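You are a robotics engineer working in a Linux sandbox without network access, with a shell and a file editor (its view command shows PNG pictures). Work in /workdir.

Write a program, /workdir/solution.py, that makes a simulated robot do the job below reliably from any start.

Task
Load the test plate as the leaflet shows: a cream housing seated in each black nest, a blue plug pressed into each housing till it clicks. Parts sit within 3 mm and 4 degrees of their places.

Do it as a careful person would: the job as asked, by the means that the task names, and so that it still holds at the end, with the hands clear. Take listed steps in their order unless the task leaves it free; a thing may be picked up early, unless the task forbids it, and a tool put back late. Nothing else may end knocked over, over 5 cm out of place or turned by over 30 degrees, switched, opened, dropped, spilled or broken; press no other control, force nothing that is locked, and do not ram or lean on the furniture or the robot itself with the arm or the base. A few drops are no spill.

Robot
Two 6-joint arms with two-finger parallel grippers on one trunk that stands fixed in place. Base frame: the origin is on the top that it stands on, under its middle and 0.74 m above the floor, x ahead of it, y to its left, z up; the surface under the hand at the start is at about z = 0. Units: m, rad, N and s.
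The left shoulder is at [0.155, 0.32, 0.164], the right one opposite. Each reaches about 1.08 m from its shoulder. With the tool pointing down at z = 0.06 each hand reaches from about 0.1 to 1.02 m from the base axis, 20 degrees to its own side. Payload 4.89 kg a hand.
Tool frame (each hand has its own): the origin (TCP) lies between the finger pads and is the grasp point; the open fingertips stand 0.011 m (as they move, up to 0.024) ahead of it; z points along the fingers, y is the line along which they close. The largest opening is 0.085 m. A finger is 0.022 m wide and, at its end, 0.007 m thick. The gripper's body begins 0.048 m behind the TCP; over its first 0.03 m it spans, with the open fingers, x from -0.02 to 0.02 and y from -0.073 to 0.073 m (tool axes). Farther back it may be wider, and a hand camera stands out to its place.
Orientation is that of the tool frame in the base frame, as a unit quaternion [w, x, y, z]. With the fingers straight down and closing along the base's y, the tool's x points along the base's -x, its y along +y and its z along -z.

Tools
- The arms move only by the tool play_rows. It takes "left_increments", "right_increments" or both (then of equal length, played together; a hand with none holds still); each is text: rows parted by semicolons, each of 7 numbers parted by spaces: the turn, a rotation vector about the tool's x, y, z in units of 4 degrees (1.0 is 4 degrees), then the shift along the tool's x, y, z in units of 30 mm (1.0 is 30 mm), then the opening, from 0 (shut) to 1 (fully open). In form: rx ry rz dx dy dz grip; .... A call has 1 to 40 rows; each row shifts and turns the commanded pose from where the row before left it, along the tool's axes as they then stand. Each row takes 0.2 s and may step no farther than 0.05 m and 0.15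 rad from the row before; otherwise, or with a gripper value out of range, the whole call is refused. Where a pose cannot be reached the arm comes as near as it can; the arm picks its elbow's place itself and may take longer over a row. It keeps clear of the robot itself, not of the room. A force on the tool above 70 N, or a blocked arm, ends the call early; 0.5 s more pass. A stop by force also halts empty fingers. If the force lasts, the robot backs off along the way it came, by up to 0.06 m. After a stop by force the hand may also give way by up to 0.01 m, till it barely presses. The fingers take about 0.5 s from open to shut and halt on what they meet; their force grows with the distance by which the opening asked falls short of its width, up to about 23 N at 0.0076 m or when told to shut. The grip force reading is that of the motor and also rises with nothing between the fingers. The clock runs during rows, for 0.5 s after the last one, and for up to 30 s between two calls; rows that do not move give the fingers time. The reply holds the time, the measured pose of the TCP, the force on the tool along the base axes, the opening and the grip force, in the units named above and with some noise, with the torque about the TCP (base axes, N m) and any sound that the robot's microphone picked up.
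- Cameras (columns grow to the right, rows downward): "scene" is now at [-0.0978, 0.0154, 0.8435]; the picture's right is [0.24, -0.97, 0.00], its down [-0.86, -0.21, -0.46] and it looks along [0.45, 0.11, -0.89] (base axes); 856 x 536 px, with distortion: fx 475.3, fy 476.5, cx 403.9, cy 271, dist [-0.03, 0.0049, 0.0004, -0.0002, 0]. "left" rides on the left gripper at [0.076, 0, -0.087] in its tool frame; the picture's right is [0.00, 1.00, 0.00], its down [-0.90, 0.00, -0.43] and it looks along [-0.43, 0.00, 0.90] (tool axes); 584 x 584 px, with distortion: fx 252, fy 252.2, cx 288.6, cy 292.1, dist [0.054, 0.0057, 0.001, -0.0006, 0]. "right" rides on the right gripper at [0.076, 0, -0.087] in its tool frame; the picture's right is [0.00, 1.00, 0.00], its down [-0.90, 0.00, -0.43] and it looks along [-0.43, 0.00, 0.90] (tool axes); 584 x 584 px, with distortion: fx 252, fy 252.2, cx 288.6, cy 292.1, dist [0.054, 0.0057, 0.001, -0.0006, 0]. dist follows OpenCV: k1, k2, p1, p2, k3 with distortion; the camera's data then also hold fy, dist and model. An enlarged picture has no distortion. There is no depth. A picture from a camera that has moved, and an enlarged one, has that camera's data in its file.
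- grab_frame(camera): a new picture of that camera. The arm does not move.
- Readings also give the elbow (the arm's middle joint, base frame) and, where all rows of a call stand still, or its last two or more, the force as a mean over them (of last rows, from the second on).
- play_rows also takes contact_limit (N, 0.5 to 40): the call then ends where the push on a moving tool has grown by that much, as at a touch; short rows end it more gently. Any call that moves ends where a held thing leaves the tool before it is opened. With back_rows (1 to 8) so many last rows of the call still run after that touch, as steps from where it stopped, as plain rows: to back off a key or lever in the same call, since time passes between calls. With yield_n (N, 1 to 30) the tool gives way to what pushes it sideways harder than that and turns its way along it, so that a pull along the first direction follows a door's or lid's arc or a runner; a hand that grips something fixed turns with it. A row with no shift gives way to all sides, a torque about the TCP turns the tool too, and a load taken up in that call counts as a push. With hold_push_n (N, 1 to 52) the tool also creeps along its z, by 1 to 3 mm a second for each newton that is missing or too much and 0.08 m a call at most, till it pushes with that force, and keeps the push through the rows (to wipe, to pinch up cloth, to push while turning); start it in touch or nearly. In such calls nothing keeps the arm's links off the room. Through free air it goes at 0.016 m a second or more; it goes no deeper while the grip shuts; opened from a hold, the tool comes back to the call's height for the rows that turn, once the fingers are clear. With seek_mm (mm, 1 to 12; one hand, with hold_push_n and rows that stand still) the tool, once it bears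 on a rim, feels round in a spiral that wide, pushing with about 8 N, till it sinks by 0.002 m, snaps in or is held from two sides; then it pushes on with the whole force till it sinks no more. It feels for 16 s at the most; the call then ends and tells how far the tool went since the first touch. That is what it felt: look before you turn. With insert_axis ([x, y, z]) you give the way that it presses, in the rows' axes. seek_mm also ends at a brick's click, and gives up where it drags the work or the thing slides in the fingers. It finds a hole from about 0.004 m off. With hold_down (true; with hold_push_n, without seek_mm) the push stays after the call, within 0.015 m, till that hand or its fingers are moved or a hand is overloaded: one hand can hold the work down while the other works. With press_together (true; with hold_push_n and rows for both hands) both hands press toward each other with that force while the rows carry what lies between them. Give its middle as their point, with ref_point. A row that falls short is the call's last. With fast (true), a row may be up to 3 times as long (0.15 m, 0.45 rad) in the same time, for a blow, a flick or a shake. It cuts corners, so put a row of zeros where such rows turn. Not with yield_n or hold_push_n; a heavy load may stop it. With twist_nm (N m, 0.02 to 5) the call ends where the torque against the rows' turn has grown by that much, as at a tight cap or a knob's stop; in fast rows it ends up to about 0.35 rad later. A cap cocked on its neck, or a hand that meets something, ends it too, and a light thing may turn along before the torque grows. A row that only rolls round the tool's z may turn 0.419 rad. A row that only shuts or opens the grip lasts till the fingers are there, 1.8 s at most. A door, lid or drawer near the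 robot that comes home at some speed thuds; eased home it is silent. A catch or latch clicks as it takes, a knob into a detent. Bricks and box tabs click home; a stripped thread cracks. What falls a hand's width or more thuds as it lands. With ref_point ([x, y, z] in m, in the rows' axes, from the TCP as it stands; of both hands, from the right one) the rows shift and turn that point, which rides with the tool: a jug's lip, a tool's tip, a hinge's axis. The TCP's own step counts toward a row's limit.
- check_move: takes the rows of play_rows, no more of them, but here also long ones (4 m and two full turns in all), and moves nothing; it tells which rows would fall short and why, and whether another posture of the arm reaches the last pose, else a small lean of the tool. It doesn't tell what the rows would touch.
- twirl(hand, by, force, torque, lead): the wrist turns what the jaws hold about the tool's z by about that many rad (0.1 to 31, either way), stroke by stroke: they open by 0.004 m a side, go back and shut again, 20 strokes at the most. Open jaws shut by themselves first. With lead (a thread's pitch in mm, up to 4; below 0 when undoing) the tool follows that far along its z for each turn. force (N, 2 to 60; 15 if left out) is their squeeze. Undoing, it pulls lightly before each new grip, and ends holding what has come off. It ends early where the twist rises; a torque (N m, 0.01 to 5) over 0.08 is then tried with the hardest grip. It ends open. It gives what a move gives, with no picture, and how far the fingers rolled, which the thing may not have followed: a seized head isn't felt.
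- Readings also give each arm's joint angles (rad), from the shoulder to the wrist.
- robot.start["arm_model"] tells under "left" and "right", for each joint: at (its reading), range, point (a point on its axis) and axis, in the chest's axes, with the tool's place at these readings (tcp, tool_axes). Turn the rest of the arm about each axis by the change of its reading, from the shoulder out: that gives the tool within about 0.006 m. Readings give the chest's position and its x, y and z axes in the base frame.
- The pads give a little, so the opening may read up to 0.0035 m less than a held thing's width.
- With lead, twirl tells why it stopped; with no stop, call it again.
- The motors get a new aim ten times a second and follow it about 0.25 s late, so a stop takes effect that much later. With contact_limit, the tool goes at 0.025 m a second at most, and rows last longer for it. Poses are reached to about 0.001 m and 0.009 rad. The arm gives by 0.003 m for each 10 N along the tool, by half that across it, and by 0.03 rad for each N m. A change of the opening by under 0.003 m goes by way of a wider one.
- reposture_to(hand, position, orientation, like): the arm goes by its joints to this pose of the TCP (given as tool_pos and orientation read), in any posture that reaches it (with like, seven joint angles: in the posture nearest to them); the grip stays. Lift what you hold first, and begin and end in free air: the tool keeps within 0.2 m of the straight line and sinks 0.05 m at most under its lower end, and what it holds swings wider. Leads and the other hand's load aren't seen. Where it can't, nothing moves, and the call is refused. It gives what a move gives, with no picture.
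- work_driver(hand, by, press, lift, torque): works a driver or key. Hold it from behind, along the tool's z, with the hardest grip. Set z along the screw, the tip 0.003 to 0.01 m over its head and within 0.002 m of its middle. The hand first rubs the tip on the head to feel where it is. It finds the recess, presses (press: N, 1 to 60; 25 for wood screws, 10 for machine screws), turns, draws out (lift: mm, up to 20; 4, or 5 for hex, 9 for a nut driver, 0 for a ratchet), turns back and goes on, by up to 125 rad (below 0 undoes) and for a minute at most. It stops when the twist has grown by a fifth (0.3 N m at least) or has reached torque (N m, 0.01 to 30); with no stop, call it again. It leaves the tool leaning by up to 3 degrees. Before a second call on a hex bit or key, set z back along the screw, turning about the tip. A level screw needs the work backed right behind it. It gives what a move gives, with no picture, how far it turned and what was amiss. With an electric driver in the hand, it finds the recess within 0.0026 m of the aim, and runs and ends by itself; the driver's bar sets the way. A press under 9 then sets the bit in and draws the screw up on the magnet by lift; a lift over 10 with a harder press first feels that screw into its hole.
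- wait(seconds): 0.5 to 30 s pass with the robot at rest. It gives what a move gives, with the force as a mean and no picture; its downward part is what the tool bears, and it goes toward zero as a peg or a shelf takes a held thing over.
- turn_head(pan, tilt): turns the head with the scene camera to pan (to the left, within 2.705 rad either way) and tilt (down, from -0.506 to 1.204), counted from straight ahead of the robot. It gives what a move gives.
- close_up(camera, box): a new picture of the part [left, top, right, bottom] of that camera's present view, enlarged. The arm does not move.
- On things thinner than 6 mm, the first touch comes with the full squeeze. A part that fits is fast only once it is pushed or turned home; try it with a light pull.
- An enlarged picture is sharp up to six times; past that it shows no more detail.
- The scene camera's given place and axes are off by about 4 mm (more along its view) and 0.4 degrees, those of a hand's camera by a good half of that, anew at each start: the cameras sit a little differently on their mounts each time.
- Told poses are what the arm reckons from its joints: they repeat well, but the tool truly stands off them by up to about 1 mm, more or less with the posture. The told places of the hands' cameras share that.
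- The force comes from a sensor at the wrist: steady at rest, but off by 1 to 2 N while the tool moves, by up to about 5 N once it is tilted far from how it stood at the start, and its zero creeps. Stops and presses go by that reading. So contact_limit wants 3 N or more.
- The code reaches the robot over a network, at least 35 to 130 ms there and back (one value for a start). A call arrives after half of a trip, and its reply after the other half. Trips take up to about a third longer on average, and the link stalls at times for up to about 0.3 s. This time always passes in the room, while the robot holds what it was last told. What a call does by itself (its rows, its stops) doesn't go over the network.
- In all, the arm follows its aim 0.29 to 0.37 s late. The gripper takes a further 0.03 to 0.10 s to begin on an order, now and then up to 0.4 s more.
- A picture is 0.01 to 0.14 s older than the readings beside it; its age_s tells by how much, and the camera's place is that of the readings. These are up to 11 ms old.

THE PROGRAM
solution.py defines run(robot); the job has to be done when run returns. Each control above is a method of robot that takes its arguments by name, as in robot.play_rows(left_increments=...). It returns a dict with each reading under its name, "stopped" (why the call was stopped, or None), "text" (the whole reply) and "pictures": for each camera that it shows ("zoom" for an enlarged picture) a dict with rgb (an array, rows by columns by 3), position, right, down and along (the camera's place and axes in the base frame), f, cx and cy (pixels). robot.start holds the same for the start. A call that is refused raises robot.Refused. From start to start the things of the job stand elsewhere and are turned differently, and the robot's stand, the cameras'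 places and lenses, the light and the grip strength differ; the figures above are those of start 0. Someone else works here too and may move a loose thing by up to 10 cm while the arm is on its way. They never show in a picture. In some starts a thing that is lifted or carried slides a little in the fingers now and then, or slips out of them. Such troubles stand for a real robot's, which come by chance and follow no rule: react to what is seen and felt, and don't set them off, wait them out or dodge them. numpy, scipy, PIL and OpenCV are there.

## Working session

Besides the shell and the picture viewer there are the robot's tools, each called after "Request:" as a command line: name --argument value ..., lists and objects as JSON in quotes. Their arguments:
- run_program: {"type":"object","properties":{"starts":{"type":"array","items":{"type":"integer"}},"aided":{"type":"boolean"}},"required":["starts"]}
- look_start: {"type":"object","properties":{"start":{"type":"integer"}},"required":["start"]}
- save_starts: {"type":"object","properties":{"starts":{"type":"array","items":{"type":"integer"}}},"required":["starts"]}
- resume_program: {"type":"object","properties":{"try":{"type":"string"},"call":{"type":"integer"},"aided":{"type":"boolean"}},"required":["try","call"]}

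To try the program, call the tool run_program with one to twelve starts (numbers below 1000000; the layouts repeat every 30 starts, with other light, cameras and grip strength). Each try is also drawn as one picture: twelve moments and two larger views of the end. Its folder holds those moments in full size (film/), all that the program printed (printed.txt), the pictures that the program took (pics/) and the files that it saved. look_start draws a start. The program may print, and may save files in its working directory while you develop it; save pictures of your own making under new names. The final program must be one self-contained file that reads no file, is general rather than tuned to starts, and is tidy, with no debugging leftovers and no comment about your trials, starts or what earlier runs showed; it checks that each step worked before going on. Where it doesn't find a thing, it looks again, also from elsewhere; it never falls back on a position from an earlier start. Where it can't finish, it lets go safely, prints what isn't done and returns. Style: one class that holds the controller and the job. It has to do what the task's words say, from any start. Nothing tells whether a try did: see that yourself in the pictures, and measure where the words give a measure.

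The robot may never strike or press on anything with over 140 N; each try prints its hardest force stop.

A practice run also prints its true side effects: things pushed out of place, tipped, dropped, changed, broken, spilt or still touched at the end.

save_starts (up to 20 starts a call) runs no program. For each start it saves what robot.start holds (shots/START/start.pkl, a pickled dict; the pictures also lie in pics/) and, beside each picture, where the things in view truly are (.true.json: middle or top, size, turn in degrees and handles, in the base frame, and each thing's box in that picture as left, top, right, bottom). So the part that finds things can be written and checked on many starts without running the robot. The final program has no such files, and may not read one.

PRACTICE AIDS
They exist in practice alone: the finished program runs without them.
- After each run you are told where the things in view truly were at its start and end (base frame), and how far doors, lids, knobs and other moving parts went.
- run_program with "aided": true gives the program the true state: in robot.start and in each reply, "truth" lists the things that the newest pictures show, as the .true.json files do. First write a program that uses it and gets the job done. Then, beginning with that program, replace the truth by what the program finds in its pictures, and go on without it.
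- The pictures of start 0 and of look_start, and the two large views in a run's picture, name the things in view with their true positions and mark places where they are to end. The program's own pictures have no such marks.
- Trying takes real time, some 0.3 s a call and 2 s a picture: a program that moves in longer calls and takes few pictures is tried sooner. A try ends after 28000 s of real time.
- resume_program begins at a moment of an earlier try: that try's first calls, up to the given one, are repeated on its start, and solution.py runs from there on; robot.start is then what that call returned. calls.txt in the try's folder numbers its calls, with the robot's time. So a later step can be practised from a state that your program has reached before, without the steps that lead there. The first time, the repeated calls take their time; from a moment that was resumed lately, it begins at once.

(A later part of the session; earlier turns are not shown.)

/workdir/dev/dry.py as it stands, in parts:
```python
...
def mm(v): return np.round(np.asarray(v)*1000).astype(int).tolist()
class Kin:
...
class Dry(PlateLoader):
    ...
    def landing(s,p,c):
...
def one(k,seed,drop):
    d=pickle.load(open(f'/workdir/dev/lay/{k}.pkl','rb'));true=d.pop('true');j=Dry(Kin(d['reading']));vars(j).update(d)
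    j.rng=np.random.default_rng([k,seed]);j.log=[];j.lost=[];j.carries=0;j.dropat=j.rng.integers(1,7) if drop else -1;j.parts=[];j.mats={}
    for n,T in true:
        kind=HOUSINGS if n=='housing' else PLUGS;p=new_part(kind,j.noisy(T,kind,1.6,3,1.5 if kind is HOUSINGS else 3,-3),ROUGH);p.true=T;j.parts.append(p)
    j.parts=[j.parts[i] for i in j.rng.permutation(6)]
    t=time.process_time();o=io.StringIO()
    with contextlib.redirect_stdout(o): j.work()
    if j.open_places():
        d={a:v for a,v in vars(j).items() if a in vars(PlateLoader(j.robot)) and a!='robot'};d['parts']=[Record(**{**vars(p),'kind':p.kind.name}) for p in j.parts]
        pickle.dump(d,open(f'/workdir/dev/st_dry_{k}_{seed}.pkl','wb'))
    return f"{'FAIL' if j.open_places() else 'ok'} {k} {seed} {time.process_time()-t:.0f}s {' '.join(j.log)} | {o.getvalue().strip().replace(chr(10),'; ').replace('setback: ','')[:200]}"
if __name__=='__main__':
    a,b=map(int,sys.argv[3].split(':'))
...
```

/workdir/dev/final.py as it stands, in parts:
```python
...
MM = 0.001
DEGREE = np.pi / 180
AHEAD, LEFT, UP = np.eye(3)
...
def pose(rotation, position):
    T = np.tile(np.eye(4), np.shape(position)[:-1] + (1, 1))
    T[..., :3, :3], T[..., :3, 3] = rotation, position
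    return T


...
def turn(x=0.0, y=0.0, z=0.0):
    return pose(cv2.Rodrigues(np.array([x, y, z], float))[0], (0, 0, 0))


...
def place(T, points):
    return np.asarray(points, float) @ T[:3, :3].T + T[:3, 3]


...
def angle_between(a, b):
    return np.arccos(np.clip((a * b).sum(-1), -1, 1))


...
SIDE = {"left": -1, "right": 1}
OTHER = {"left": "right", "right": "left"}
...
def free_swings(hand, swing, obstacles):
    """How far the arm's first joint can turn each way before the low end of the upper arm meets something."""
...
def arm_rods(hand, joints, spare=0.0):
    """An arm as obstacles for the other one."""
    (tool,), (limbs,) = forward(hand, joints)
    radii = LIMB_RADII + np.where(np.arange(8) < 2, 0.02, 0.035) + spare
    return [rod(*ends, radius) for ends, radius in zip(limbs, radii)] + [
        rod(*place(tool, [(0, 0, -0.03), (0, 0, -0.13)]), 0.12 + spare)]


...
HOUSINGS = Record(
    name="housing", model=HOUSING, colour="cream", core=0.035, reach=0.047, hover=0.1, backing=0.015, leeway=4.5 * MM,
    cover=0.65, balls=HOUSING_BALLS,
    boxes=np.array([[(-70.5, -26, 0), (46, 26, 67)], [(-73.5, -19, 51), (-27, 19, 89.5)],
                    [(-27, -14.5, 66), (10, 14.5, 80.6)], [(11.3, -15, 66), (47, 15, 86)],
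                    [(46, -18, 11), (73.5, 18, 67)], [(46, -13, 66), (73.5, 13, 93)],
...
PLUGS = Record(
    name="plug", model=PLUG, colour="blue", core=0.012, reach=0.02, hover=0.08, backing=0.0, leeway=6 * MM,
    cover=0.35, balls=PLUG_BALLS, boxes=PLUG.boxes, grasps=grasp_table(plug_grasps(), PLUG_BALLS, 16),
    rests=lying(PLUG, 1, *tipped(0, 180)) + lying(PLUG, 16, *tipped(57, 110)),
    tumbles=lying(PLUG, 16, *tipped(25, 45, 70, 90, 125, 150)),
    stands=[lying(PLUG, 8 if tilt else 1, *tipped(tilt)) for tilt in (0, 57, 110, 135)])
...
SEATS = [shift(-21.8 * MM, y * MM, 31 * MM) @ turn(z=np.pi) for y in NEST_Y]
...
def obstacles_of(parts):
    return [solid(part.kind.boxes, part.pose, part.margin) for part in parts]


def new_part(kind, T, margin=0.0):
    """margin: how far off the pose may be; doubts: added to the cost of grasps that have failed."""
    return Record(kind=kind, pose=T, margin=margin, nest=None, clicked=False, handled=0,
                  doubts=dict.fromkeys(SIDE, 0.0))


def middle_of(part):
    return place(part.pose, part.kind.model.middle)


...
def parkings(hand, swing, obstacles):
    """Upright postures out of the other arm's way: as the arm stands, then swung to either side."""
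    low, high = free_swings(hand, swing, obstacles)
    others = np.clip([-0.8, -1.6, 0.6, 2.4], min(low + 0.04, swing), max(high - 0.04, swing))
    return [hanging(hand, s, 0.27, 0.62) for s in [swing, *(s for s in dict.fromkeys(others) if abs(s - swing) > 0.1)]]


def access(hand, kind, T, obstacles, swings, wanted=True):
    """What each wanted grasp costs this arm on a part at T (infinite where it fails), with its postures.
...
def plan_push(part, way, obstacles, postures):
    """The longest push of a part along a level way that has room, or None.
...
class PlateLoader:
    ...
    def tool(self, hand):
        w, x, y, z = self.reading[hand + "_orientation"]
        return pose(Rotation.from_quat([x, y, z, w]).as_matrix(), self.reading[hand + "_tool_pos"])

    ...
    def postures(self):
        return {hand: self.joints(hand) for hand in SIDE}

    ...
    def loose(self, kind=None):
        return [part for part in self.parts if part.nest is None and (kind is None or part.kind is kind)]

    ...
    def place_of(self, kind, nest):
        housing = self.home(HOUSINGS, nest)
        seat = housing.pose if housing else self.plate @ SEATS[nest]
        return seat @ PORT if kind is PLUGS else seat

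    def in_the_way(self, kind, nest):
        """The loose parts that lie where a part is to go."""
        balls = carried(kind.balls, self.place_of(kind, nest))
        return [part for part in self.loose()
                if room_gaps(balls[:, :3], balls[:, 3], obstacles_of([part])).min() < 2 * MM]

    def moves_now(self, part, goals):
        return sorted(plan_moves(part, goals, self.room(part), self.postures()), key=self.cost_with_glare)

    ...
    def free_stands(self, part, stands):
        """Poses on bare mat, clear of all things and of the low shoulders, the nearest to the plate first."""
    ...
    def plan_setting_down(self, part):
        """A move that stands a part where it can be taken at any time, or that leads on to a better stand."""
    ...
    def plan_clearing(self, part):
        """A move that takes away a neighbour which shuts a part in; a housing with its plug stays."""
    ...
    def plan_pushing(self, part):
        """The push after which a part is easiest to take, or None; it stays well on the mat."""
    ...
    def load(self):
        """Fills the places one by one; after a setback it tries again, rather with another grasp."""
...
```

View /workdir/dev/a.png

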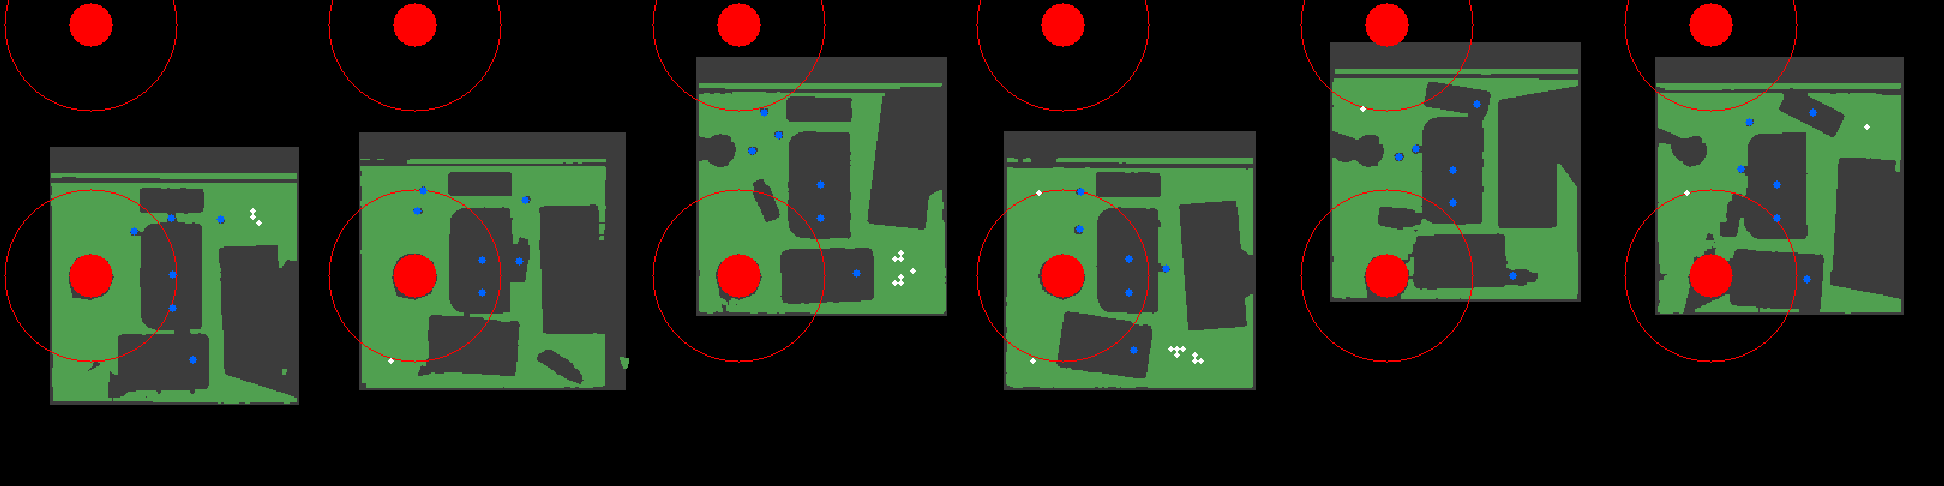

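```bash
cd /workdir/runs && for d in 02* 03*; do if [ -f $d/notes.txt ]; then awk -v d=$d '/INJECTED/{inj=1;next} /PLAY the .* slipped out/{ if(!inj){print d, substr($0,1,90); w=1}; inj=0; next} w&&/found/{print "      ", substr($0,1,120); w=0}' $d/notes.txt; fi; done; ls -d 0[23]* | wc -l
```

```text
020_start33 [189 t448] PLAY the plug has slipped out [398.1, 126.0, 206.1] [0.1, -0.7, 0.2]
       [197 t459] found plug[118.7, 219.5, 10.0] y135.2 t109.5 | err[-2.3, -0.5, -3.0] y117.0 t111
020_start34 [111 t289] PLAY the plug has slipped out [444.8, 304.0, 150.6] [1.2, 0.0, 0.3]
       [117 t297] found plug[393.1, 323.0, 13.2] y22.5 t60.9 | err[-0.9, 0.0, -1.8] y75.0 t59
020_start35 [101 t250] PLAY the plug has slipped out [341.5, 401.7, 194.8] [0.1, 0.0, -0.2]
       [107 t257] found plug[333.2, 354.2, 30.8] y-0.1 t3.0 | err[0.2, 0.2, 5.8] y-83.0 t180
024_start41 [123 t310] PLAY the plug has slipped out [373.1, 391.3, 193.9] [0.1, -0.4, 0.0]
       [132 t322] found plug[178.7, 368.4, 8.8] y-23.8 t107.0 | err[-0.3, 0.4, -4.2] y95.0 t111
024_start43 [67 t180] PLAY the housing has slipped out [335.3, -53.3, 202.4] [-0.5, 0.0, -0.4]
       [126 t352] found housing[362.2, -21.1, 75.2] y163.7 t92.6 | err[2.2, -21.1, -28.8] y-90.0 t74
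025_start50 [66 t184] PLAY the housing has slipped out [222.6, 63.3, 220.8] [-0.3, -0.5, -0.3]
       [75 t195] found housing[101.7, 116.9, 26.3] y-104.9 t90.2 | err[2.7, -1.1, 1.3] y-104.0 t93
025_start50 [89 t232] PLAY the housing has slipped out [109.6, 155.6, 83.9] [0.0, -0.2, -0.6]
       [98 t252] found housing[98.1, 118.6, 25.4] y-100.8 t90.5 | err[1.1, -0.4, 0.4] y-101.0 t93
025_start50 [127 t343] PLAY the housing has slipped out [143.6, -7.7, 156.0] [-0.7, 0.0, 0.5]
       [137 t359] found housing[136.7, -12.2, 26.0] y-83.3 t91.5 | err[0.7, -0.2, 1.0] y-83.0 t93
025_start50 [148 t391] PLAY the housing has slipped out [127.6, 55.2, 84.2] [-0.3, -1.1, -1.5]
       [157 t409] found housing[145.8, 19.5, 25.6] y-85.9 t92.6 | err[0.8, -1.5, 0.6] y-86.0 t93
025_start50 [169 t449] PLAY the housing has slipped out [143.7, 61.0, 85.5] [-0.8, -0.2, -1.2]
       [178 t467] found housing[152.6, 8.1, 26.7] y-83.1 t91.2 | err[0.6, -0.9, 1.7] y-83.0 t93
028_start47 [57 t165] PLAY the housing has slipped out [167.1, 625.4, 124.0] [-0.5, -0.5, -0.7]
       [66 t179] found housing[175.5, 560.5, 31.5] y-168.1 t92.2 | err[0.5, 1.5, 3.5] y-168.0 t93
028_start59 [34 t96] PLAY the housing has slipped out [128.0, 790.8, 112.1] [0.6, -0.2, 0.0]
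       [43 t108] found housing[133.6, 804.6, 55.4] y-115.8 t6.3 | err[-0.4, -0.4, -0.6] y-116.0 t6
029_start71 [47 t148] PLAY the housing has slipped out [341.7, 703.5, 117.2] [-0.5, 0.7, -0.2]
       [56 t160] found housing[341.1, 716.3, 67.9] y-90.0 t7.3 | err[-0.9, -1.7, -1.1] y-90.0 t7
029_start75 [68 t206] PLAY the housing has slipped out [420.5, 300.8, 152.1] [-0.1, -0.9, -0.3]
       [77 t218] found housing[410.9, 365.8, 51.0] y-83.9 t1.8 | err[-0.1, -2.2, -1.0] y-84.0 t0
030_start56 [88 t245] PLAY the plug has slipped out [401.9, 298.3, 150.1] [0.8, 0.1, 0.1]
       [97 t259] found plug[435.8, 311.1, 11.2] y-0.4 t2.6 | err[-0.2, 0.1, -1.8] y159.0 t0
030_start56 [117 t315] PLAY the plug has slipped out [434.6, 309.8, 70.1] [0.2, 0.2, -0.9]
       [126 t329] found plug[458.7, 281.0, 11.8] y-18.9 t113.4 | err[-0.3, -2.0, -1.2] y-105.0 t111
031_start74 [47 t165] PLAY the housing has slipped out [185.8, 631.5, 128.2] [-0.7, -0.3, 0.2]
       [56 t179] found housing[193.1, 636.6, 66.6] y-102.1 t8.2 | err[0.1, -0.4, -1.4] y-102.0 t8
031_start76 [91 t241] PLAY the plug has slipped out [457.0, 352.5, 103.6] [-0.3, 1.1, -0.5]
       [102 t263] found plug[518.7, 264.5, 10.8] y179.8 t178.9 | err[-0.3, -0.5, -2.2] y32.0 t180
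031_start81 [29 t95] PLAY the housing has slipped out [493.4, 270.7, 151.3] [0.3, -0.5, 0.0]
       [38 t107] found housing[480.1, 233.4, 53.2] y76.0 t1.7 | err[0.1, 0.4, 1.2] y76.0 t0
031_start81 [64 t191] PLAY the housing has slipped out [332.3, 379.0, 117.9] [0.4, 1.0, 0.7]
032_start73 [31 t91] PLAY the housing has slipped out [255.7, 220.0, 137.3] [0.2, 0.0, 0.4]
       [40 t102] found housing[148.1, 244.4, 26.9] y96.9 t91.1 | err[1.1, -2.6, 1.9] y97.0 t93
032_start78 [143 t395] PLAY the housing has slipped out [316.2, 113.4, 145.2] [-0.4, -3.1, 10.4]
       [157 t448] found housing[320.7, 113.6, 81.4] y-179.0 t10.9 | err[-2.3, -0.4, -0.6] y-179.0 t11
032_start81 [29 t84] PLAY the housing has slipped out [492.1, 269.8, 152.9] [-0.1, 0.1, 1.0]
       [38 t97] found housing[491.6, 242.7, 53.2] y70.9 t0.4 | err[0.6, 0.7, 1.2] y71.0 t0
032_start92 [40 t122] PLAY the housing has slipped out [380.8, 776.3, 116.3] [0.4, -0.4, -1.6]
       [49 t134] found housing[381.3, 790.3, 64.0] y-90.7 t1.9 | err[0.3, 0.3, 2.0] y-90.0 t2
033_start96 [124 t334] PLAY the plug has slipped out [495.7, 332.5, 96.4] [0.1, 0.9, 0.0]
       [133 t347] found plug[484.8, 290.5, 19.3] y-0.3 t3.8 | err[-1.2, 0.5, 6.3] y130.0 t180
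034_start109 [242 t664] PLAY the plug has slipped out [373.8, 533.0, 203.5] [-0.3, -0.5, -0.4]
       [251 t676] found plug[475.0, 521.2, 12.6] y2.1 t112.5 | err[-1.0, 0.2, -0.4] y-112.0 t111
034_start113 [142 t417] PLAY the plug has slipped out [425.6, 170.9, 194.2] [-1.1, 0.1, 0.8]
       [151 t429] found plug[482.1, 254.7, 12.3] y-111.4 t105.1 | err[0.1, -1.3, -0.7] y-2.0 t111
039_start108 [222 t692] PLAY the housing has slipped out [526.6, 400.2, 174.6] [-0.1, -0.2, 0.4]
       [231 t703] found housing[564.3, 390.3, 72.8] y128.9 t90.0 | err[-0.7, -0.7, -1.2] y-139.0 t90
116
```

```bash
cd /workdir/dev && cat > sb2.py <<'EOF'
# sb2.py SRC OUT a:b : a housing on its side; teleporting moves till it can be seated
import sys
src,out,rng_=sys.argv[1:4]
exec(open('dry.py').read().split("if __name__")[0])
def case(k,seed):
    d=pickle.load(open(f'/workdir/dev/lay/{k}.pkl','rb'));true=d.pop('true');j=Dry(Kin(d['reading']));vars(j).update(d);j.mats={}
    j.rng=rng=np.random.default_rng([k,seed,5]);j.parts=[new_part(HOUSINGS if n=='housing' else PLUGS,T,MM) for n,T in true]
    H=j.loose(HOUSINGS);H=[H[i] for i in rng.permutation(3)];n=rng.integers(3)
    for i in range(n): H[i].pose=j.plate@SEATS[i];H[i].nest=i
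    for q in j.parts: q.true=q.pose
    p=H[n];u=rng.uniform(0,1);c=middle_of(p)*(1-u)+u*(j.plate@SEATS[n])[:3,3]
    for _ in range(50):
        T=j.landing(p,c)
        if T is not None and abs(T[2,1])>.9: break
    p.pose=T;return j,p,n
def solve_case(k,seed):
    j,p,n=case(k,seed);log=[f'n{n}',str(mm(middle_of(p))).replace(' ','')];t=time.process_time();ok=False
    for step in range(9):
        if not [q for q in j.in_the_way(HOUSINGS,n) if q is not p] and j.moves_now(p,[j.place_of(HOUSINGS,n)]): ok=True;break
        m=j.plan_setting_down(p) or j.plan_clearing(p) or j.plan_pushing(p)
        if not m: break
        q=m.pushed or m.part;G=q.pose@m.part.kind.grasps.tool[m.first];G2=m.goal@m.part.kind.grasps.tool[m.second]
        way='S' if abs(m.goal[2,1])>.9 else 'E' if abs(m.goal[2,0])>.9 else 'U'
        log.append(f"{m.hand[0]}{'push' if m.pushed else way if q is p else 'clear'+q.kind.name[0]}{mm(place(m.goal,q.kind.model.middle)[:2])}{angle_between(G[:3,2],-UP)/DEGREE:.0f}/{angle_between(G2[:3,2],-UP)/DEGREE:.0f}".replace(' ',''))
        q.pose=m.goal;q.handled+=1
    return f"{'ok' if ok else 'FAIL'} {k} {seed} {time.process_time()-t:.0f}s {' '.join(log)}"
if __name__=='__main__':
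    a,b=map(int,rng_.split(':'))
    for seed in range(a,b):
        for k in map(int,sys.argv[4].split(',')) if len(sys.argv)>4 else range(30): print(solve_case(k,seed),file=open(out,'a'),flush=True)
EOF
rm -f a.log b.log; cp final.py old/f_c.py; (timeout 570 python sb2.py old/f_c.py a.log 0:1 &) ; timeout 570 python sb2.py old/f_c.py b.log 1:2; sleep 3; cat a.log b.log | cut -c1-200
```

```text
ok 0 0 14s n0 [251,155,56] lE[-20,120]45/45
ok 1 0 19s n2 [291,27,56] lE[640,460]30/60
ok 2 0 17s n1 [310,511,56] lS[60,780]0/0 lE[560,860]45/45 lU[60,800]30/60
ok 3 0 17s n1 [421,323,26] lS[140,-100]0/0 lE[80,-120]30/60 lU[60,-120]30/60
ok 4 0 20s n2 [274,229,56] lS[-20,140]0/0 rE[100,120]45/45 rU[80,120]60/30
ok 5 0 14s n2 [355,281,56] lE[0,780]45/45 lU[100,800]30/60
ok 6 0 34s n0 [381,721,26] lpush[381,801]6/6 lE[140,780]45/45 lU[540,160]60/30
ok 7 0 38s n1 [266,107,56] lS[-20,140]0/0 rE[-60,-120]45/45 rU[-20,-120]30/60
ok 8 0 15s n2 [183,179,26] lE[80,-120]30/60 lU[60,-120]30/60
ok 9 0 13s n2 [373,333,26] lE[580,440]45/45 lU[60,-120]30/60
ok 10 0 11s n0 [298,256,56] lE[140,-20]45/45
ok 11 0 13s n1 [327,416,56] lS[600,660]0/0 lE[620,780]45/45
ok 12 0 15s n1 [448,378,26] rE[120,-80]30/60 lU[20,120]30/60
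ok 13 0 17s n2 [403,296,26] lE[80,100]30/60 lU[160,140]30/60
ok 14 0 19s n0 [208,524,38] lclearh[480,180]0/0 lE[400,740]45/45 lU[80,120]30/60
ok 15 0 19s n1 [287,341,56] lE[-20,140]45/45 lE[-20,140]0/0 lU[480,100]60/30
ok 16 0 6s n2 [395,407,26] lE[600,540]30/60
ok 17 0 17s n1 [312,408,56] lS[600,700]0/0 lE[20,780]45/45 lU[580,700]30/60
ok 18 0 22s n1 [234,132,38] lS[640,400]0/0 lE[560,440]45/45 lU[20,120]30/60
FAIL 19 0 11s n1 [299,442,56]
ok 20 0 19s n2 [289,-46,56] rE[140,-100]30/60 lU[160,60]30/60
ok 21 0 20s n1 [319,318,26] rS[120,120]0/0 lE[160,-80]45/45 rU[100,-120]30/60
FAIL 22 0 98s n1 [161,645,26] lpush[131,697]20/20 lpush[91,628]37/37 lpush[71,594]37/37 lpush[20,564]37/37
ok 23 0 13s n2 [343,417,26] rE[140,-120]30/60 rU[160,-60]30/60
ok 24 0 13s n0 [263,320,26] lE[140,-140]30/60 rU[60,-120]30/60
ok 25 0 9s n1 [346,665,26] lE[0,780]30/60 lU[140,140]30/60
ok 26 0 15s n1 [293,127,56] rE[160,-40]45/45 rU[120,-80]60/30
ok 0 1 19s n0 [240,179,56] rS[-20,-140]0/0 rE[-20,-120]45/45 rU[-20,-120]30/60
ok 1 1 14s n1 [323,85,56] rE[60,120]30/60 lU[20,-120]30/60
ok 2 1 13s n1 [431,764,26] lE[560,860]45/45 lU[60,800]30/60
ok 3 1 15s n0 [310,323,26] rS[140,60]0/0 rE[80,120]30/60 rU[60,-120]30/60
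FAIL 4 1 98s n0 [200,591,26] lpush[130,631]6/6 lpush[90,561]6/6 lpush[21,521]20/20 lpush[-31,491]37/37 lpush[38,451]37/37
ok 5 1 18s n1 [336,686,26] lS[560,780]0/0 lE[100,720]45/45 lU[620,800]60/30
ok 6 1 35s n0 [301,548,56] lpush[341,479]6/6 lE[80,780]45/45 lU[100,720]30/60
ok 7 1 11s n0 [269,396,26] rS[-20,140]15/15 lE[220,-160]30/60
ok 8 1 11s n2 [183,306,26] lE[80,-120]30/60 lU[60,-120]30/60
ok 9 1 29s n1 [338,362,26] rS[120,100]0/0 lE[580,440]45/45 lU[60,-120]30/60
FAIL 10 1 26s n0 [443,372,26] rpush[443,452]6/6
ok 11 1 9s n1 [355,422,56] lE[620,740]45/45
ok 12 1 21s n1 [179,159,26] rS[80,120]0/0 lE[540,520]45/45 lU[540,480]30/60
ok 13 1 18s n2 [294,-54,56] rS[140,60]0/0 rE[140,-20]30/60 lU[160,140]30/60
ok 14 1 11s n2 [247,273,56] rE[-20,140]30/60 lU[80,120]30/60
FAIL 15 1 18s n2 [504,688,26] lpush[544,757]20/20
ok 16 1 10s n2 [167,169,26] rE[140,140]30/60 lU[120,-80]30/60
ok 17 1 10s n0 [331,720,26] lE[620,780]45/45 lU[560,720]30/60
ok 18 1 8s n0 [308,194,56] lE[640,460]45/45
ok 19 1 14s n0 [304,550,56] lS[620,240]0/0 lE[60,780]45/45 lU[600,160]60/30
ok 20 1 35s n2 [308,-40,56] rS[120,-120]0/0 lE[520,400]45/45 lU[160,60]30/60
ok 21 1 23s n1 [305,373,26] rS[120,120]0/0 lE[120,-120]30/60 lU[60,-120]30/60
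FAIL 22 1 76s n1 [195,526,38] lpush[115,526]20/20 lpush[80,506]20/20 lpush[60,472]37/37
```

```bash
cd /workdir/dev && cat > w21.py <<'EOF'
import sys
sys.argv=['x',sys.argv[1],'x','0:0']+sys.argv[2:]
exec(open('sb2.py').read().split("if __name__=='__main__':\n    a,b=map(int,rng_")[0])
for ks in sys.argv[4:]:
    k,seed=map(int,ks.split('/'));j,p,n=case(k,seed)
    room=j.room(p);out=[]
    print(ks,'n',n,mm(middle_of(p)),'yaw',round(np.arctan2(p.pose[1,0],p.pose[0,0])/DEGREE),'top',np.round(p.pose[:2,2],1),'plate',mm(j.plate[:2,3]),[(q.kind.name[0],mm(middle_of(q)[:2])) for q in j.parts if q is not p])
    for h in SIDE:
        o=OTHER[h];pk=parkings(o,j.postures()[o][0],room+obstacles_of([p]))
        for q in pk[:2]:
            a=access(h,HOUSINGS,p.pose,room+arm_rods(o,q),free_swings(h,j.postures()[h][0],room+obstacles_of([p])))
            out.append(int(np.isfinite(a.cost).sum()))
    print('  grasps',out,'stands/moves',[(len(S),len(j.moves_now(p,S))) for S in (j.free_stands(p,st) for st in HOUSINGS.stands)])
    print('  pushes',[(a*30,mm((m.goal-p.pose)[:2,3])) for a in range(12) for m in [plan_push(p,turn(z=a*30*DEGREE)[:3,0],room,j.postures())] if m],flush=True)
EOF
(timeout 300 python w21.py final.py 19/0 22/0 4/1 > a2.log 2>&1 &); timeout 300 python w21.py final.py 10/1 15/1 22/1; sleep 5; cat a2.log; sed -n 1,60p p2_shape.py
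```

```text
10/1 n 0 [443, 372, 26] yaw -76 top [-1.  -0.2] plate [354, 115] [('h', [189, 332]), ('h', [355, 419]), ('p', [77, 56]), ('p', [125, -117]), ('p', [332, -132])]
  grasps [0, 0, 2, 2] stands/moves [(53, 0), (60, 0), (24, 0)]
  pushes [(90, [0, 80])]
15/1 n 2 [504, 688, 26] yaw -11 top [0.2 1. ] plate [306, 365] [('h', [284, 366]), ('h', [284, 476]), ('p', [71, 201]), ('p', [431, 165]), ('p', [91, 134])]
  grasps [0, 0, 0, 0] stands/moves [(39, 0), (38, 0), (16, 0)]
  pushes [(30, [52, 30]), (60, [40, 69])]
22/1 n 1 [195, 526, 38] yaw -158 top [ 0.4 -0.9] plate [303, 364] [('h', [281, 474]), ('h', [299, 667]), ('p', [405, 392]), ('p', [121, 139]), ('p', [116, 261])]
  grasps [0, 0, 0, 0] stands/moves [(90, 0), (74, 0), (36, 0)]
  pushes [(180, [-80, 0])]
19/0 n 1 [299, 442, 56] yaw 164 top [-0.3 -1. ] plate [355, 416] [('h', [305, 700]), ('h', [333, 526]), ('p', [330, 226]), ('p', [208, 270]), ('p', [492, 230])]
  grasps [0, 0, 0, 0] stands/moves [(40, 0), (34, 0), (12, 0)]
  pushes []
22/0 n 1 [161, 645, 26] yaw -114 top [ 0.9 -0.4] plate [303, 364] [('h', [281, 474]), ('h', [299, 667]), ('p', [405, 392]), ('p', [121, 139]), ('p', [116, 261])]
  grasps [0, 0, 0, 0] stands/moves [(90, 0), (74, 0), (36, 0)]
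  pushes [(120, [-30, 52])]
4/1 n 0 [200, 591, 26] yaw 12 top [-0.2  1. ] plate [305, 362] [('h', [48, 690]), ('h', [326, 648]), ('p', [396, 245]), ('p', [492, 170]), ('p', [133, 260])]
  grasps [0, 0, 0, 0] stands/moves [(53, 0), (54, 0), (4, 0)]
  pushes [(90, [0, 80]), (120, [-40, 69]), (150, [-69, 40])]
# ---------------------------------------------------------------- shapes (drawn in mm)

def block(x, y, z):
    return list(itertools.product(x, y, z))


def rounded(x, y, radius, heights):
    """Upright prism on a rectangle with round corners."""
    corners = [(x[1] - radius, y[1] - radius), (x[0] + radius, y[1] - radius),
               (x[0] + radius, y[0] + radius), (x[1] - radius, y[0] + radius)]
    return [(cx + radius * np.cos(a), cy + radius * np.sin(a), z)
            for k, (cx, cy) in enumerate(corners)
            for a in (k + np.arange(4) / 3) * np.pi / 2 for z in heights]


def turned(axis, centre, *sections):
    """Round body along an axis; each section is (place on the axis, radius)."""
    return [np.insert(np.add(centre, radius * np.array([np.cos(a), np.sin(a)])), axis, along)
            for along, radius in sections for a in np.arange(24) * np.pi / 12]


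def shape(solids, soft=(), circles=(), spacing=2.5):
    """Model made of convex solids, with points along every edge that a picture may show.

    Edges of soft solids show in outline only. Circles are marks on a face:
    (axis, side that faces out, centre, place on the axis, radius).
    An edge row holds point, direction, both face normals and whether it is sharp.
    """
    rows, planes, corners = [], [], []
    for number, points in enumerate([*solids, *soft]):
        points = np.array(points, float)
        hull = ConvexHull(points)
        corners.append(points[hull.vertices] * MM)
        planes.append(np.unique(hull.equations.round(5), axis=0) * (1, 1, 1, MM))
        for face, neighbours in enumerate(hull.neighbors):
            for opposite, other in enumerate(neighbours):
                first, second = hull.equations[[face, other], :3]
                if other < face or first @ second > 0.9995:
                    continue
                a, b = points[np.delete(hull.simplices[face], opposite)]
                count = max(1, round(length(b - a) / spacing))
                sharp = number < len(solids) and first @ second < 0.75
                rows += [[*(a + (b - a) * (k + 0.5) / count) * MM, *unit(b - a), *first, *second, sharp]
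                         for k in range(count)]
    for axis, side, centre, along, radius in circles:
        normal = np.eye(3)[axis] * side
        for a in np.linspace(0, 2 * np.pi, max(10, int(9 * radius / spacing)), endpoint=False):
            spoke = np.insert([np.cos(a), np.sin(a)], axis, 0)
            point = np.insert(np.array(centre, float), axis, along) + radius * spoke
            rows.append([*point * MM, *np.cross(normal, spoke), *normal, *normal, True])
    points = np.vstack(corners)
    return Record(edges=np.array(rows), planes=planes, corners=corners, points=points,
                  middle=(points.min(0) + points.max(0)) / 2, size=np.ptp(points, axis=0),
                  boxes=np.array([(part.min(0), part.max(0)) for part in corners]))


# Housing: origin under the middle of its foot, x toward the connector, the tube at -x.
HOUSING = shape(
    solids=[
        [(x, y, z) for x, z in ((45.2, 0), (9.8, 0), (0, 4), (-11, 14), (45.2, 14)) for y in (-23.5, 23.5)],
```

```bash
cd /workdir/dev && sed -n 58,122p p2_shape.py; grep -n "def gripper_balls" -A28 p3_arm.py; grep -n "def fingertip" -A6 p3_arm.py; ls ../runs/039_start108/pics | tr '\n' ' '
```

```text
HOUSING = shape(
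    solids=[
        [(x, y, z) for x, z in ((45.2, 0), (9.8, 0), (0, 4), (-11, 14), (45.2, 14)) for y in (-23.5, 23.5)],
        block((-22, 45.5), (-22.6, 22.6), (33, 66.3)),
        block((-22, 11.7), (-23.8, 23.8), (62.7, 66.5)),
        block((47, 72.5), (-12.9, 12.9), (90.8, 92.3)),
        *(block((71.2, 73.5), (side * y, side * (y + 2.3)), z)
          for side in (1, -1) for y, z in ((15.7, (11, 68.5)), (11.9, (67, 92.6)))),
        block((-57.5, -22), (-22.8, 22.8), (65, 66.8)),
        turned(0, (0, 70.3), (-73.5, 19.2), (-68.7, 19.2)),
        turned(2, (-4.9, 0), (66, 14.5), (80.6, 14.5)),
    ],
    soft=[
        block((47, 72.5), (-17, 17), (11, 67.3)),
        block((47, 72), (-12.8, 12.8), (60, 92)),
        rounded((-70.5, 46), (-25.3, 25.3), 7, (19.8, 32.8)) + rounded((-70.5, 46), (-23.5, 23.5), 5, (14.3,)),
        rounded((-22, 46), (-26, 26), 4, (32, 45.3)),
        turned(0, (0, 70.3), (-68.7, 18), (-32.4, 17.5), (-17.5, 11)),
        rounded((11.3, 45.2), (-15, 15), 4, (66, 83)) + rounded((12.8, 45.2), (-13, 13), 3, (85.5,)),
        turned(1, (45.3, 97.1), (7.5, 7.3), (11.2, 7.3)) + block((38, 52.6), (7.5, 11.2), (85,)),
    ],
    circles=[(2, 1, (-4.9, 0), 80.6, 11.5), (0, -1, (0, 70.3), -73.5, 15.2),
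             (2, 1, (69, -9.7), 94.5, 1.6), (2, 1, (69, 9.7), 94.5, 1.6)])

# Plug: origin under the middle of its spigot.
PLUG = shape(
    solids=[],
    soft=[turned(2, (0, 0), (7.5, 14.35), (8.8, 14.35), (10, 13.8)),
          turned(2, (0, 0), (0, 9.6), (2, 10.9), (7.5, 10.9)),
          turned(2, (0, 0), (10, 8.8), (25, 8.8), (26, 7.9))],
    circles=[(2, 1, (0, 0), 26, 7.9), (2, 1, (0, 0), 10, 13.8)], spacing=1.5)

# Plate: origin on the bench under the middle nest's screws, x toward the uprights.
NEST_Y = (110, 0, -110)
PLATE = shape(
    solids=[rounded((-126.5, 0), (-174, 174), 46, (0, 12)) + block((72,), (-174, 174), (0, 12))]
    + [np.add(solid, (0, y, 0)) for y in NEST_Y for solid in (
        rounded((-68.5, 54.5), (-33.6, 33.6), 3, (12, 30)),
        block((32.5, 54.5), (11, 33.6), (30, 43.3)),
        block((32.5, 54.5), (-33.6, -11), (30, 43.3)),
        block((54.8, 62), (-33.6, 33.6), (12, 133.3)))],
    circles=[mark for y in NEST_Y for mark in (
        (2, 1, (0, y - 12), 30.3, 3.1), (2, 1, (0, y + 12), 30.3, 3.1), (0, -1, (y, 101.5), 54.5, 17.3))],
    spacing=4)
NEST_TOPS = shape([block((-68.5, 54.5), (y - 33.6, y + 33.6), (28, 30)) for y in NEST_Y], spacing=50)
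PLATE_TOPS = sorted({0, *PLATE.boxes[:, 1, 2]})[:-1]


def plate_top(point):
    """The height of the plate or nest at a point in the plate's frame; zero beside it."""
    return max([box[1, 2] for box, planes in zip(PLATE.boxes, PLATE.planes)
                if (planes @ (*point[:2], box[:, 2].mean(), 1) < 0).all()], default=0)


# The pads of the open fingers, in the tool frame.
PADS = shape([[(x, side * y, z)
               for x, inner, tip in ((11.2, 44, 9.3), (7.7, 43.8, 12.5), (-7.3, 42.8, 12.5), (-10.8, 42.6, 9.3))
               for y in (inner, 49.2) for z in (tip, -25)] for side in (1, -1)], spacing=1.5)

# Leaflet: origin under the middle of its lower edge, from which it leans back along x.
BOARD = shape([[(x + thick, y, z) for x, z in ((0, 0), (150, 264)) for y in (-210, 210) for thick in (0, 2)]],
              spacing=10)
BOARD_FOOT = shape([block((0, 100), (-210, 210), (0, 1))], spacing=50)


82:def gripper_balls(opening):
83-    """Balls (x, y, z, radius) that fill the gripper and its camera, in the tool frame."""
84-    half, tip = opening / MM / 2, fingertip(opening) / MM
85-    knuckle, crank = np.array([half + 24, tip - 48]), np.array([54 + 0.28 * half, -76 + 0.2 * half])
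86-    finger = [(x, half + 3.6, tip - 3.6, 3.8) for x in (-7.5, 0, 7.5)]
87-    finger += [(x, half + 5.8, tip - back, 6) for x in (-5.5, 5.5) for back in (11, 20, 29)]
88-    finger += [(x, half + 14, tip - 38, 8) for x in (-6, 6)]
89-    finger += [(x, *knuckle + s * (crank - knuckle), 8.5) for x in (-6, 6) for s in np.linspace(0, 1, 4)]
90-    finger += [(x, half * s + 8, (tip - 37) * s - 60 * (1 - s), 7.5) for x in (-12, 12) for s in (0.5, 0.85)]
91-    body = [(0, y, -68, 21) for y in (-26, 0, 26)] + [(0, 0, z, 40) for z in (-108, -135, -165)]
92-    body += [(81, 0, -98, 22), (58, 0, -115, 18)] + [(-44, y, z, 19) for y in (-8, 8) for z in (-94, -110)]
93-    return np.vstack([finger, np.multiply(finger, (1, -1, 1, 1)), body]) * MM
94-
95-
96-def rod(a, b, radius):
97-    """Obstacle: a round bar from a to b."""
98-    way = unit(np.subtract(b, a))
99-    across = unit(np.cross(way, (0.36, 0.48, 0.8)))
100-    return Record(pose=pose(np.c_[way, across, np.cross(way, across)], a), radius=radius,
101-                  boxes=np.array([[(0, 0, 0), (length(np.subtract(b, a)), 0, 0)]]))
102-
103-
104-def solid(boxes, where=np.eye(4), margin=0.0):
105-    """Obstacle: boxes (low corner, high corner) in a frame."""
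106-    return Record(pose=where, radius=margin, boxes=np.array(boxes, float))
107-
108-
109-TRUNK = [rod((0, 0, 0), (0, 0, 0.09), 0.052), rod((-0.035, 0, 0.17), (-0.11, 0, 0.86), 0.04),
110-         rod((-0.11, 0, 0.8), (-0.11, 0, 0.9), 0.09), solid([[(-0.09, -0.032, 0.1), (0.068, 0.032, 0.18)]])]
77:def fingertip(opening):
78-    """How far the fingertips stand ahead of the TCP; they swing forward as they close."""
79-    return np.sqrt(0.0575 ** 2 - (opening / 2 - 0.0057) ** 2) - 0.033
80-
81-
82-def gripper_balls(opening):
83-    """Balls (x, y, z, radius) that fill the gripper and its camera, in the tool frame."""
000_left.json 000_left.png 000_right.json 000_right.png 000_scene.json 000_scene.png 008_left.json 008_left.png 012_left.json 012_left.png 014_scene.json 014_scene.png 019_right.json 019_right.png 023_right.json 023_right.png 029_left.json 029_left.png 034_left.json 034_left.png 044_left.json 044_left.png 053_left.json 053_left.png 057_left.json 057_left.png 072_left.json 072_left.png 075_left.json 075_left.png 079_left.json 079_left.png 092_left.json 092_left.png 095_left.json 095_left.png 100_left.json 100_left.png 108_left.json 108_left.png 115_left.json 115_left.png 119_left.json 119_left.png 127_left.json 127_left.png 134_left.json 134_left.png 138_left.json 138_left.png 146_left.json 146_left.png 152_left.json 152_left.png 156_left.json 156_left.png 163_left.json 163_left.png 170_left.json 170_left.png 176_left.json 176_left.png 180_left.json 180_left.png 187_left.json 187_left.png 195_left.json 195_left.png 199_left.json 199_left.png 200_zoom.json 200_zoom.png 204_left.json 204_left.png 205_zoom.json 205_zoom.png 208_left.json 208_left.png 209_zoom.json 209_zoom.png 219_left.json 219_left.png 224_left.json 224_left.png 233_left.json 233_left.png 236_left.json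 236_left.png 244_left.json 244_left.png 250_left.json 250_left.png 254_left.json 254_left.png 266_left.json 266_left.png 269_left.json 269_left.png 272_left.json 272_left.png 282_left.json 282_left.png 286_left.json 286_left.png 294_left.json 294_left.png 300_left.json 300_left.png 303_left.json 303_left.png 311_left.json 311_left.png 318_left.json 318_left.png 323_left.json 323_left.png 324_zoom.json 324_zoom.png 327_left.json 327_left.png 328_zoom.json 328_zoom.png 335_left.json 335_left.png 336_zoom.json 336_zoom.png 343_left.json 343_left.png 346_left.json 346_left.png 347_zoom.json 347_zoom.png 355_left.json 355_left.png 356_zoom.json 356_zoom.png 363_left.json 363_left.png 366_left.json 366_left.png 367_zoom.json 367_zoom.png 380_left.json 380_left.png 383_left.json 383_left.png 386_left.json 386_left.png 387_zoom.json 387_zoom.png 397_left.json 397_left.png 398_zoom.json 398_zoom.png 402_left.json 402_left.png 403_zoom.json 403_zoom.png 410_left.json 410_left.png 411_zoom.json 411_zoom.png 418_left.json 418_left.png 422_left.json 422_left.png 425_left.json 425_left.png 432_left.json 432_left.png 435_left.json 435_left.png 442_left.json 442_left.png 
```

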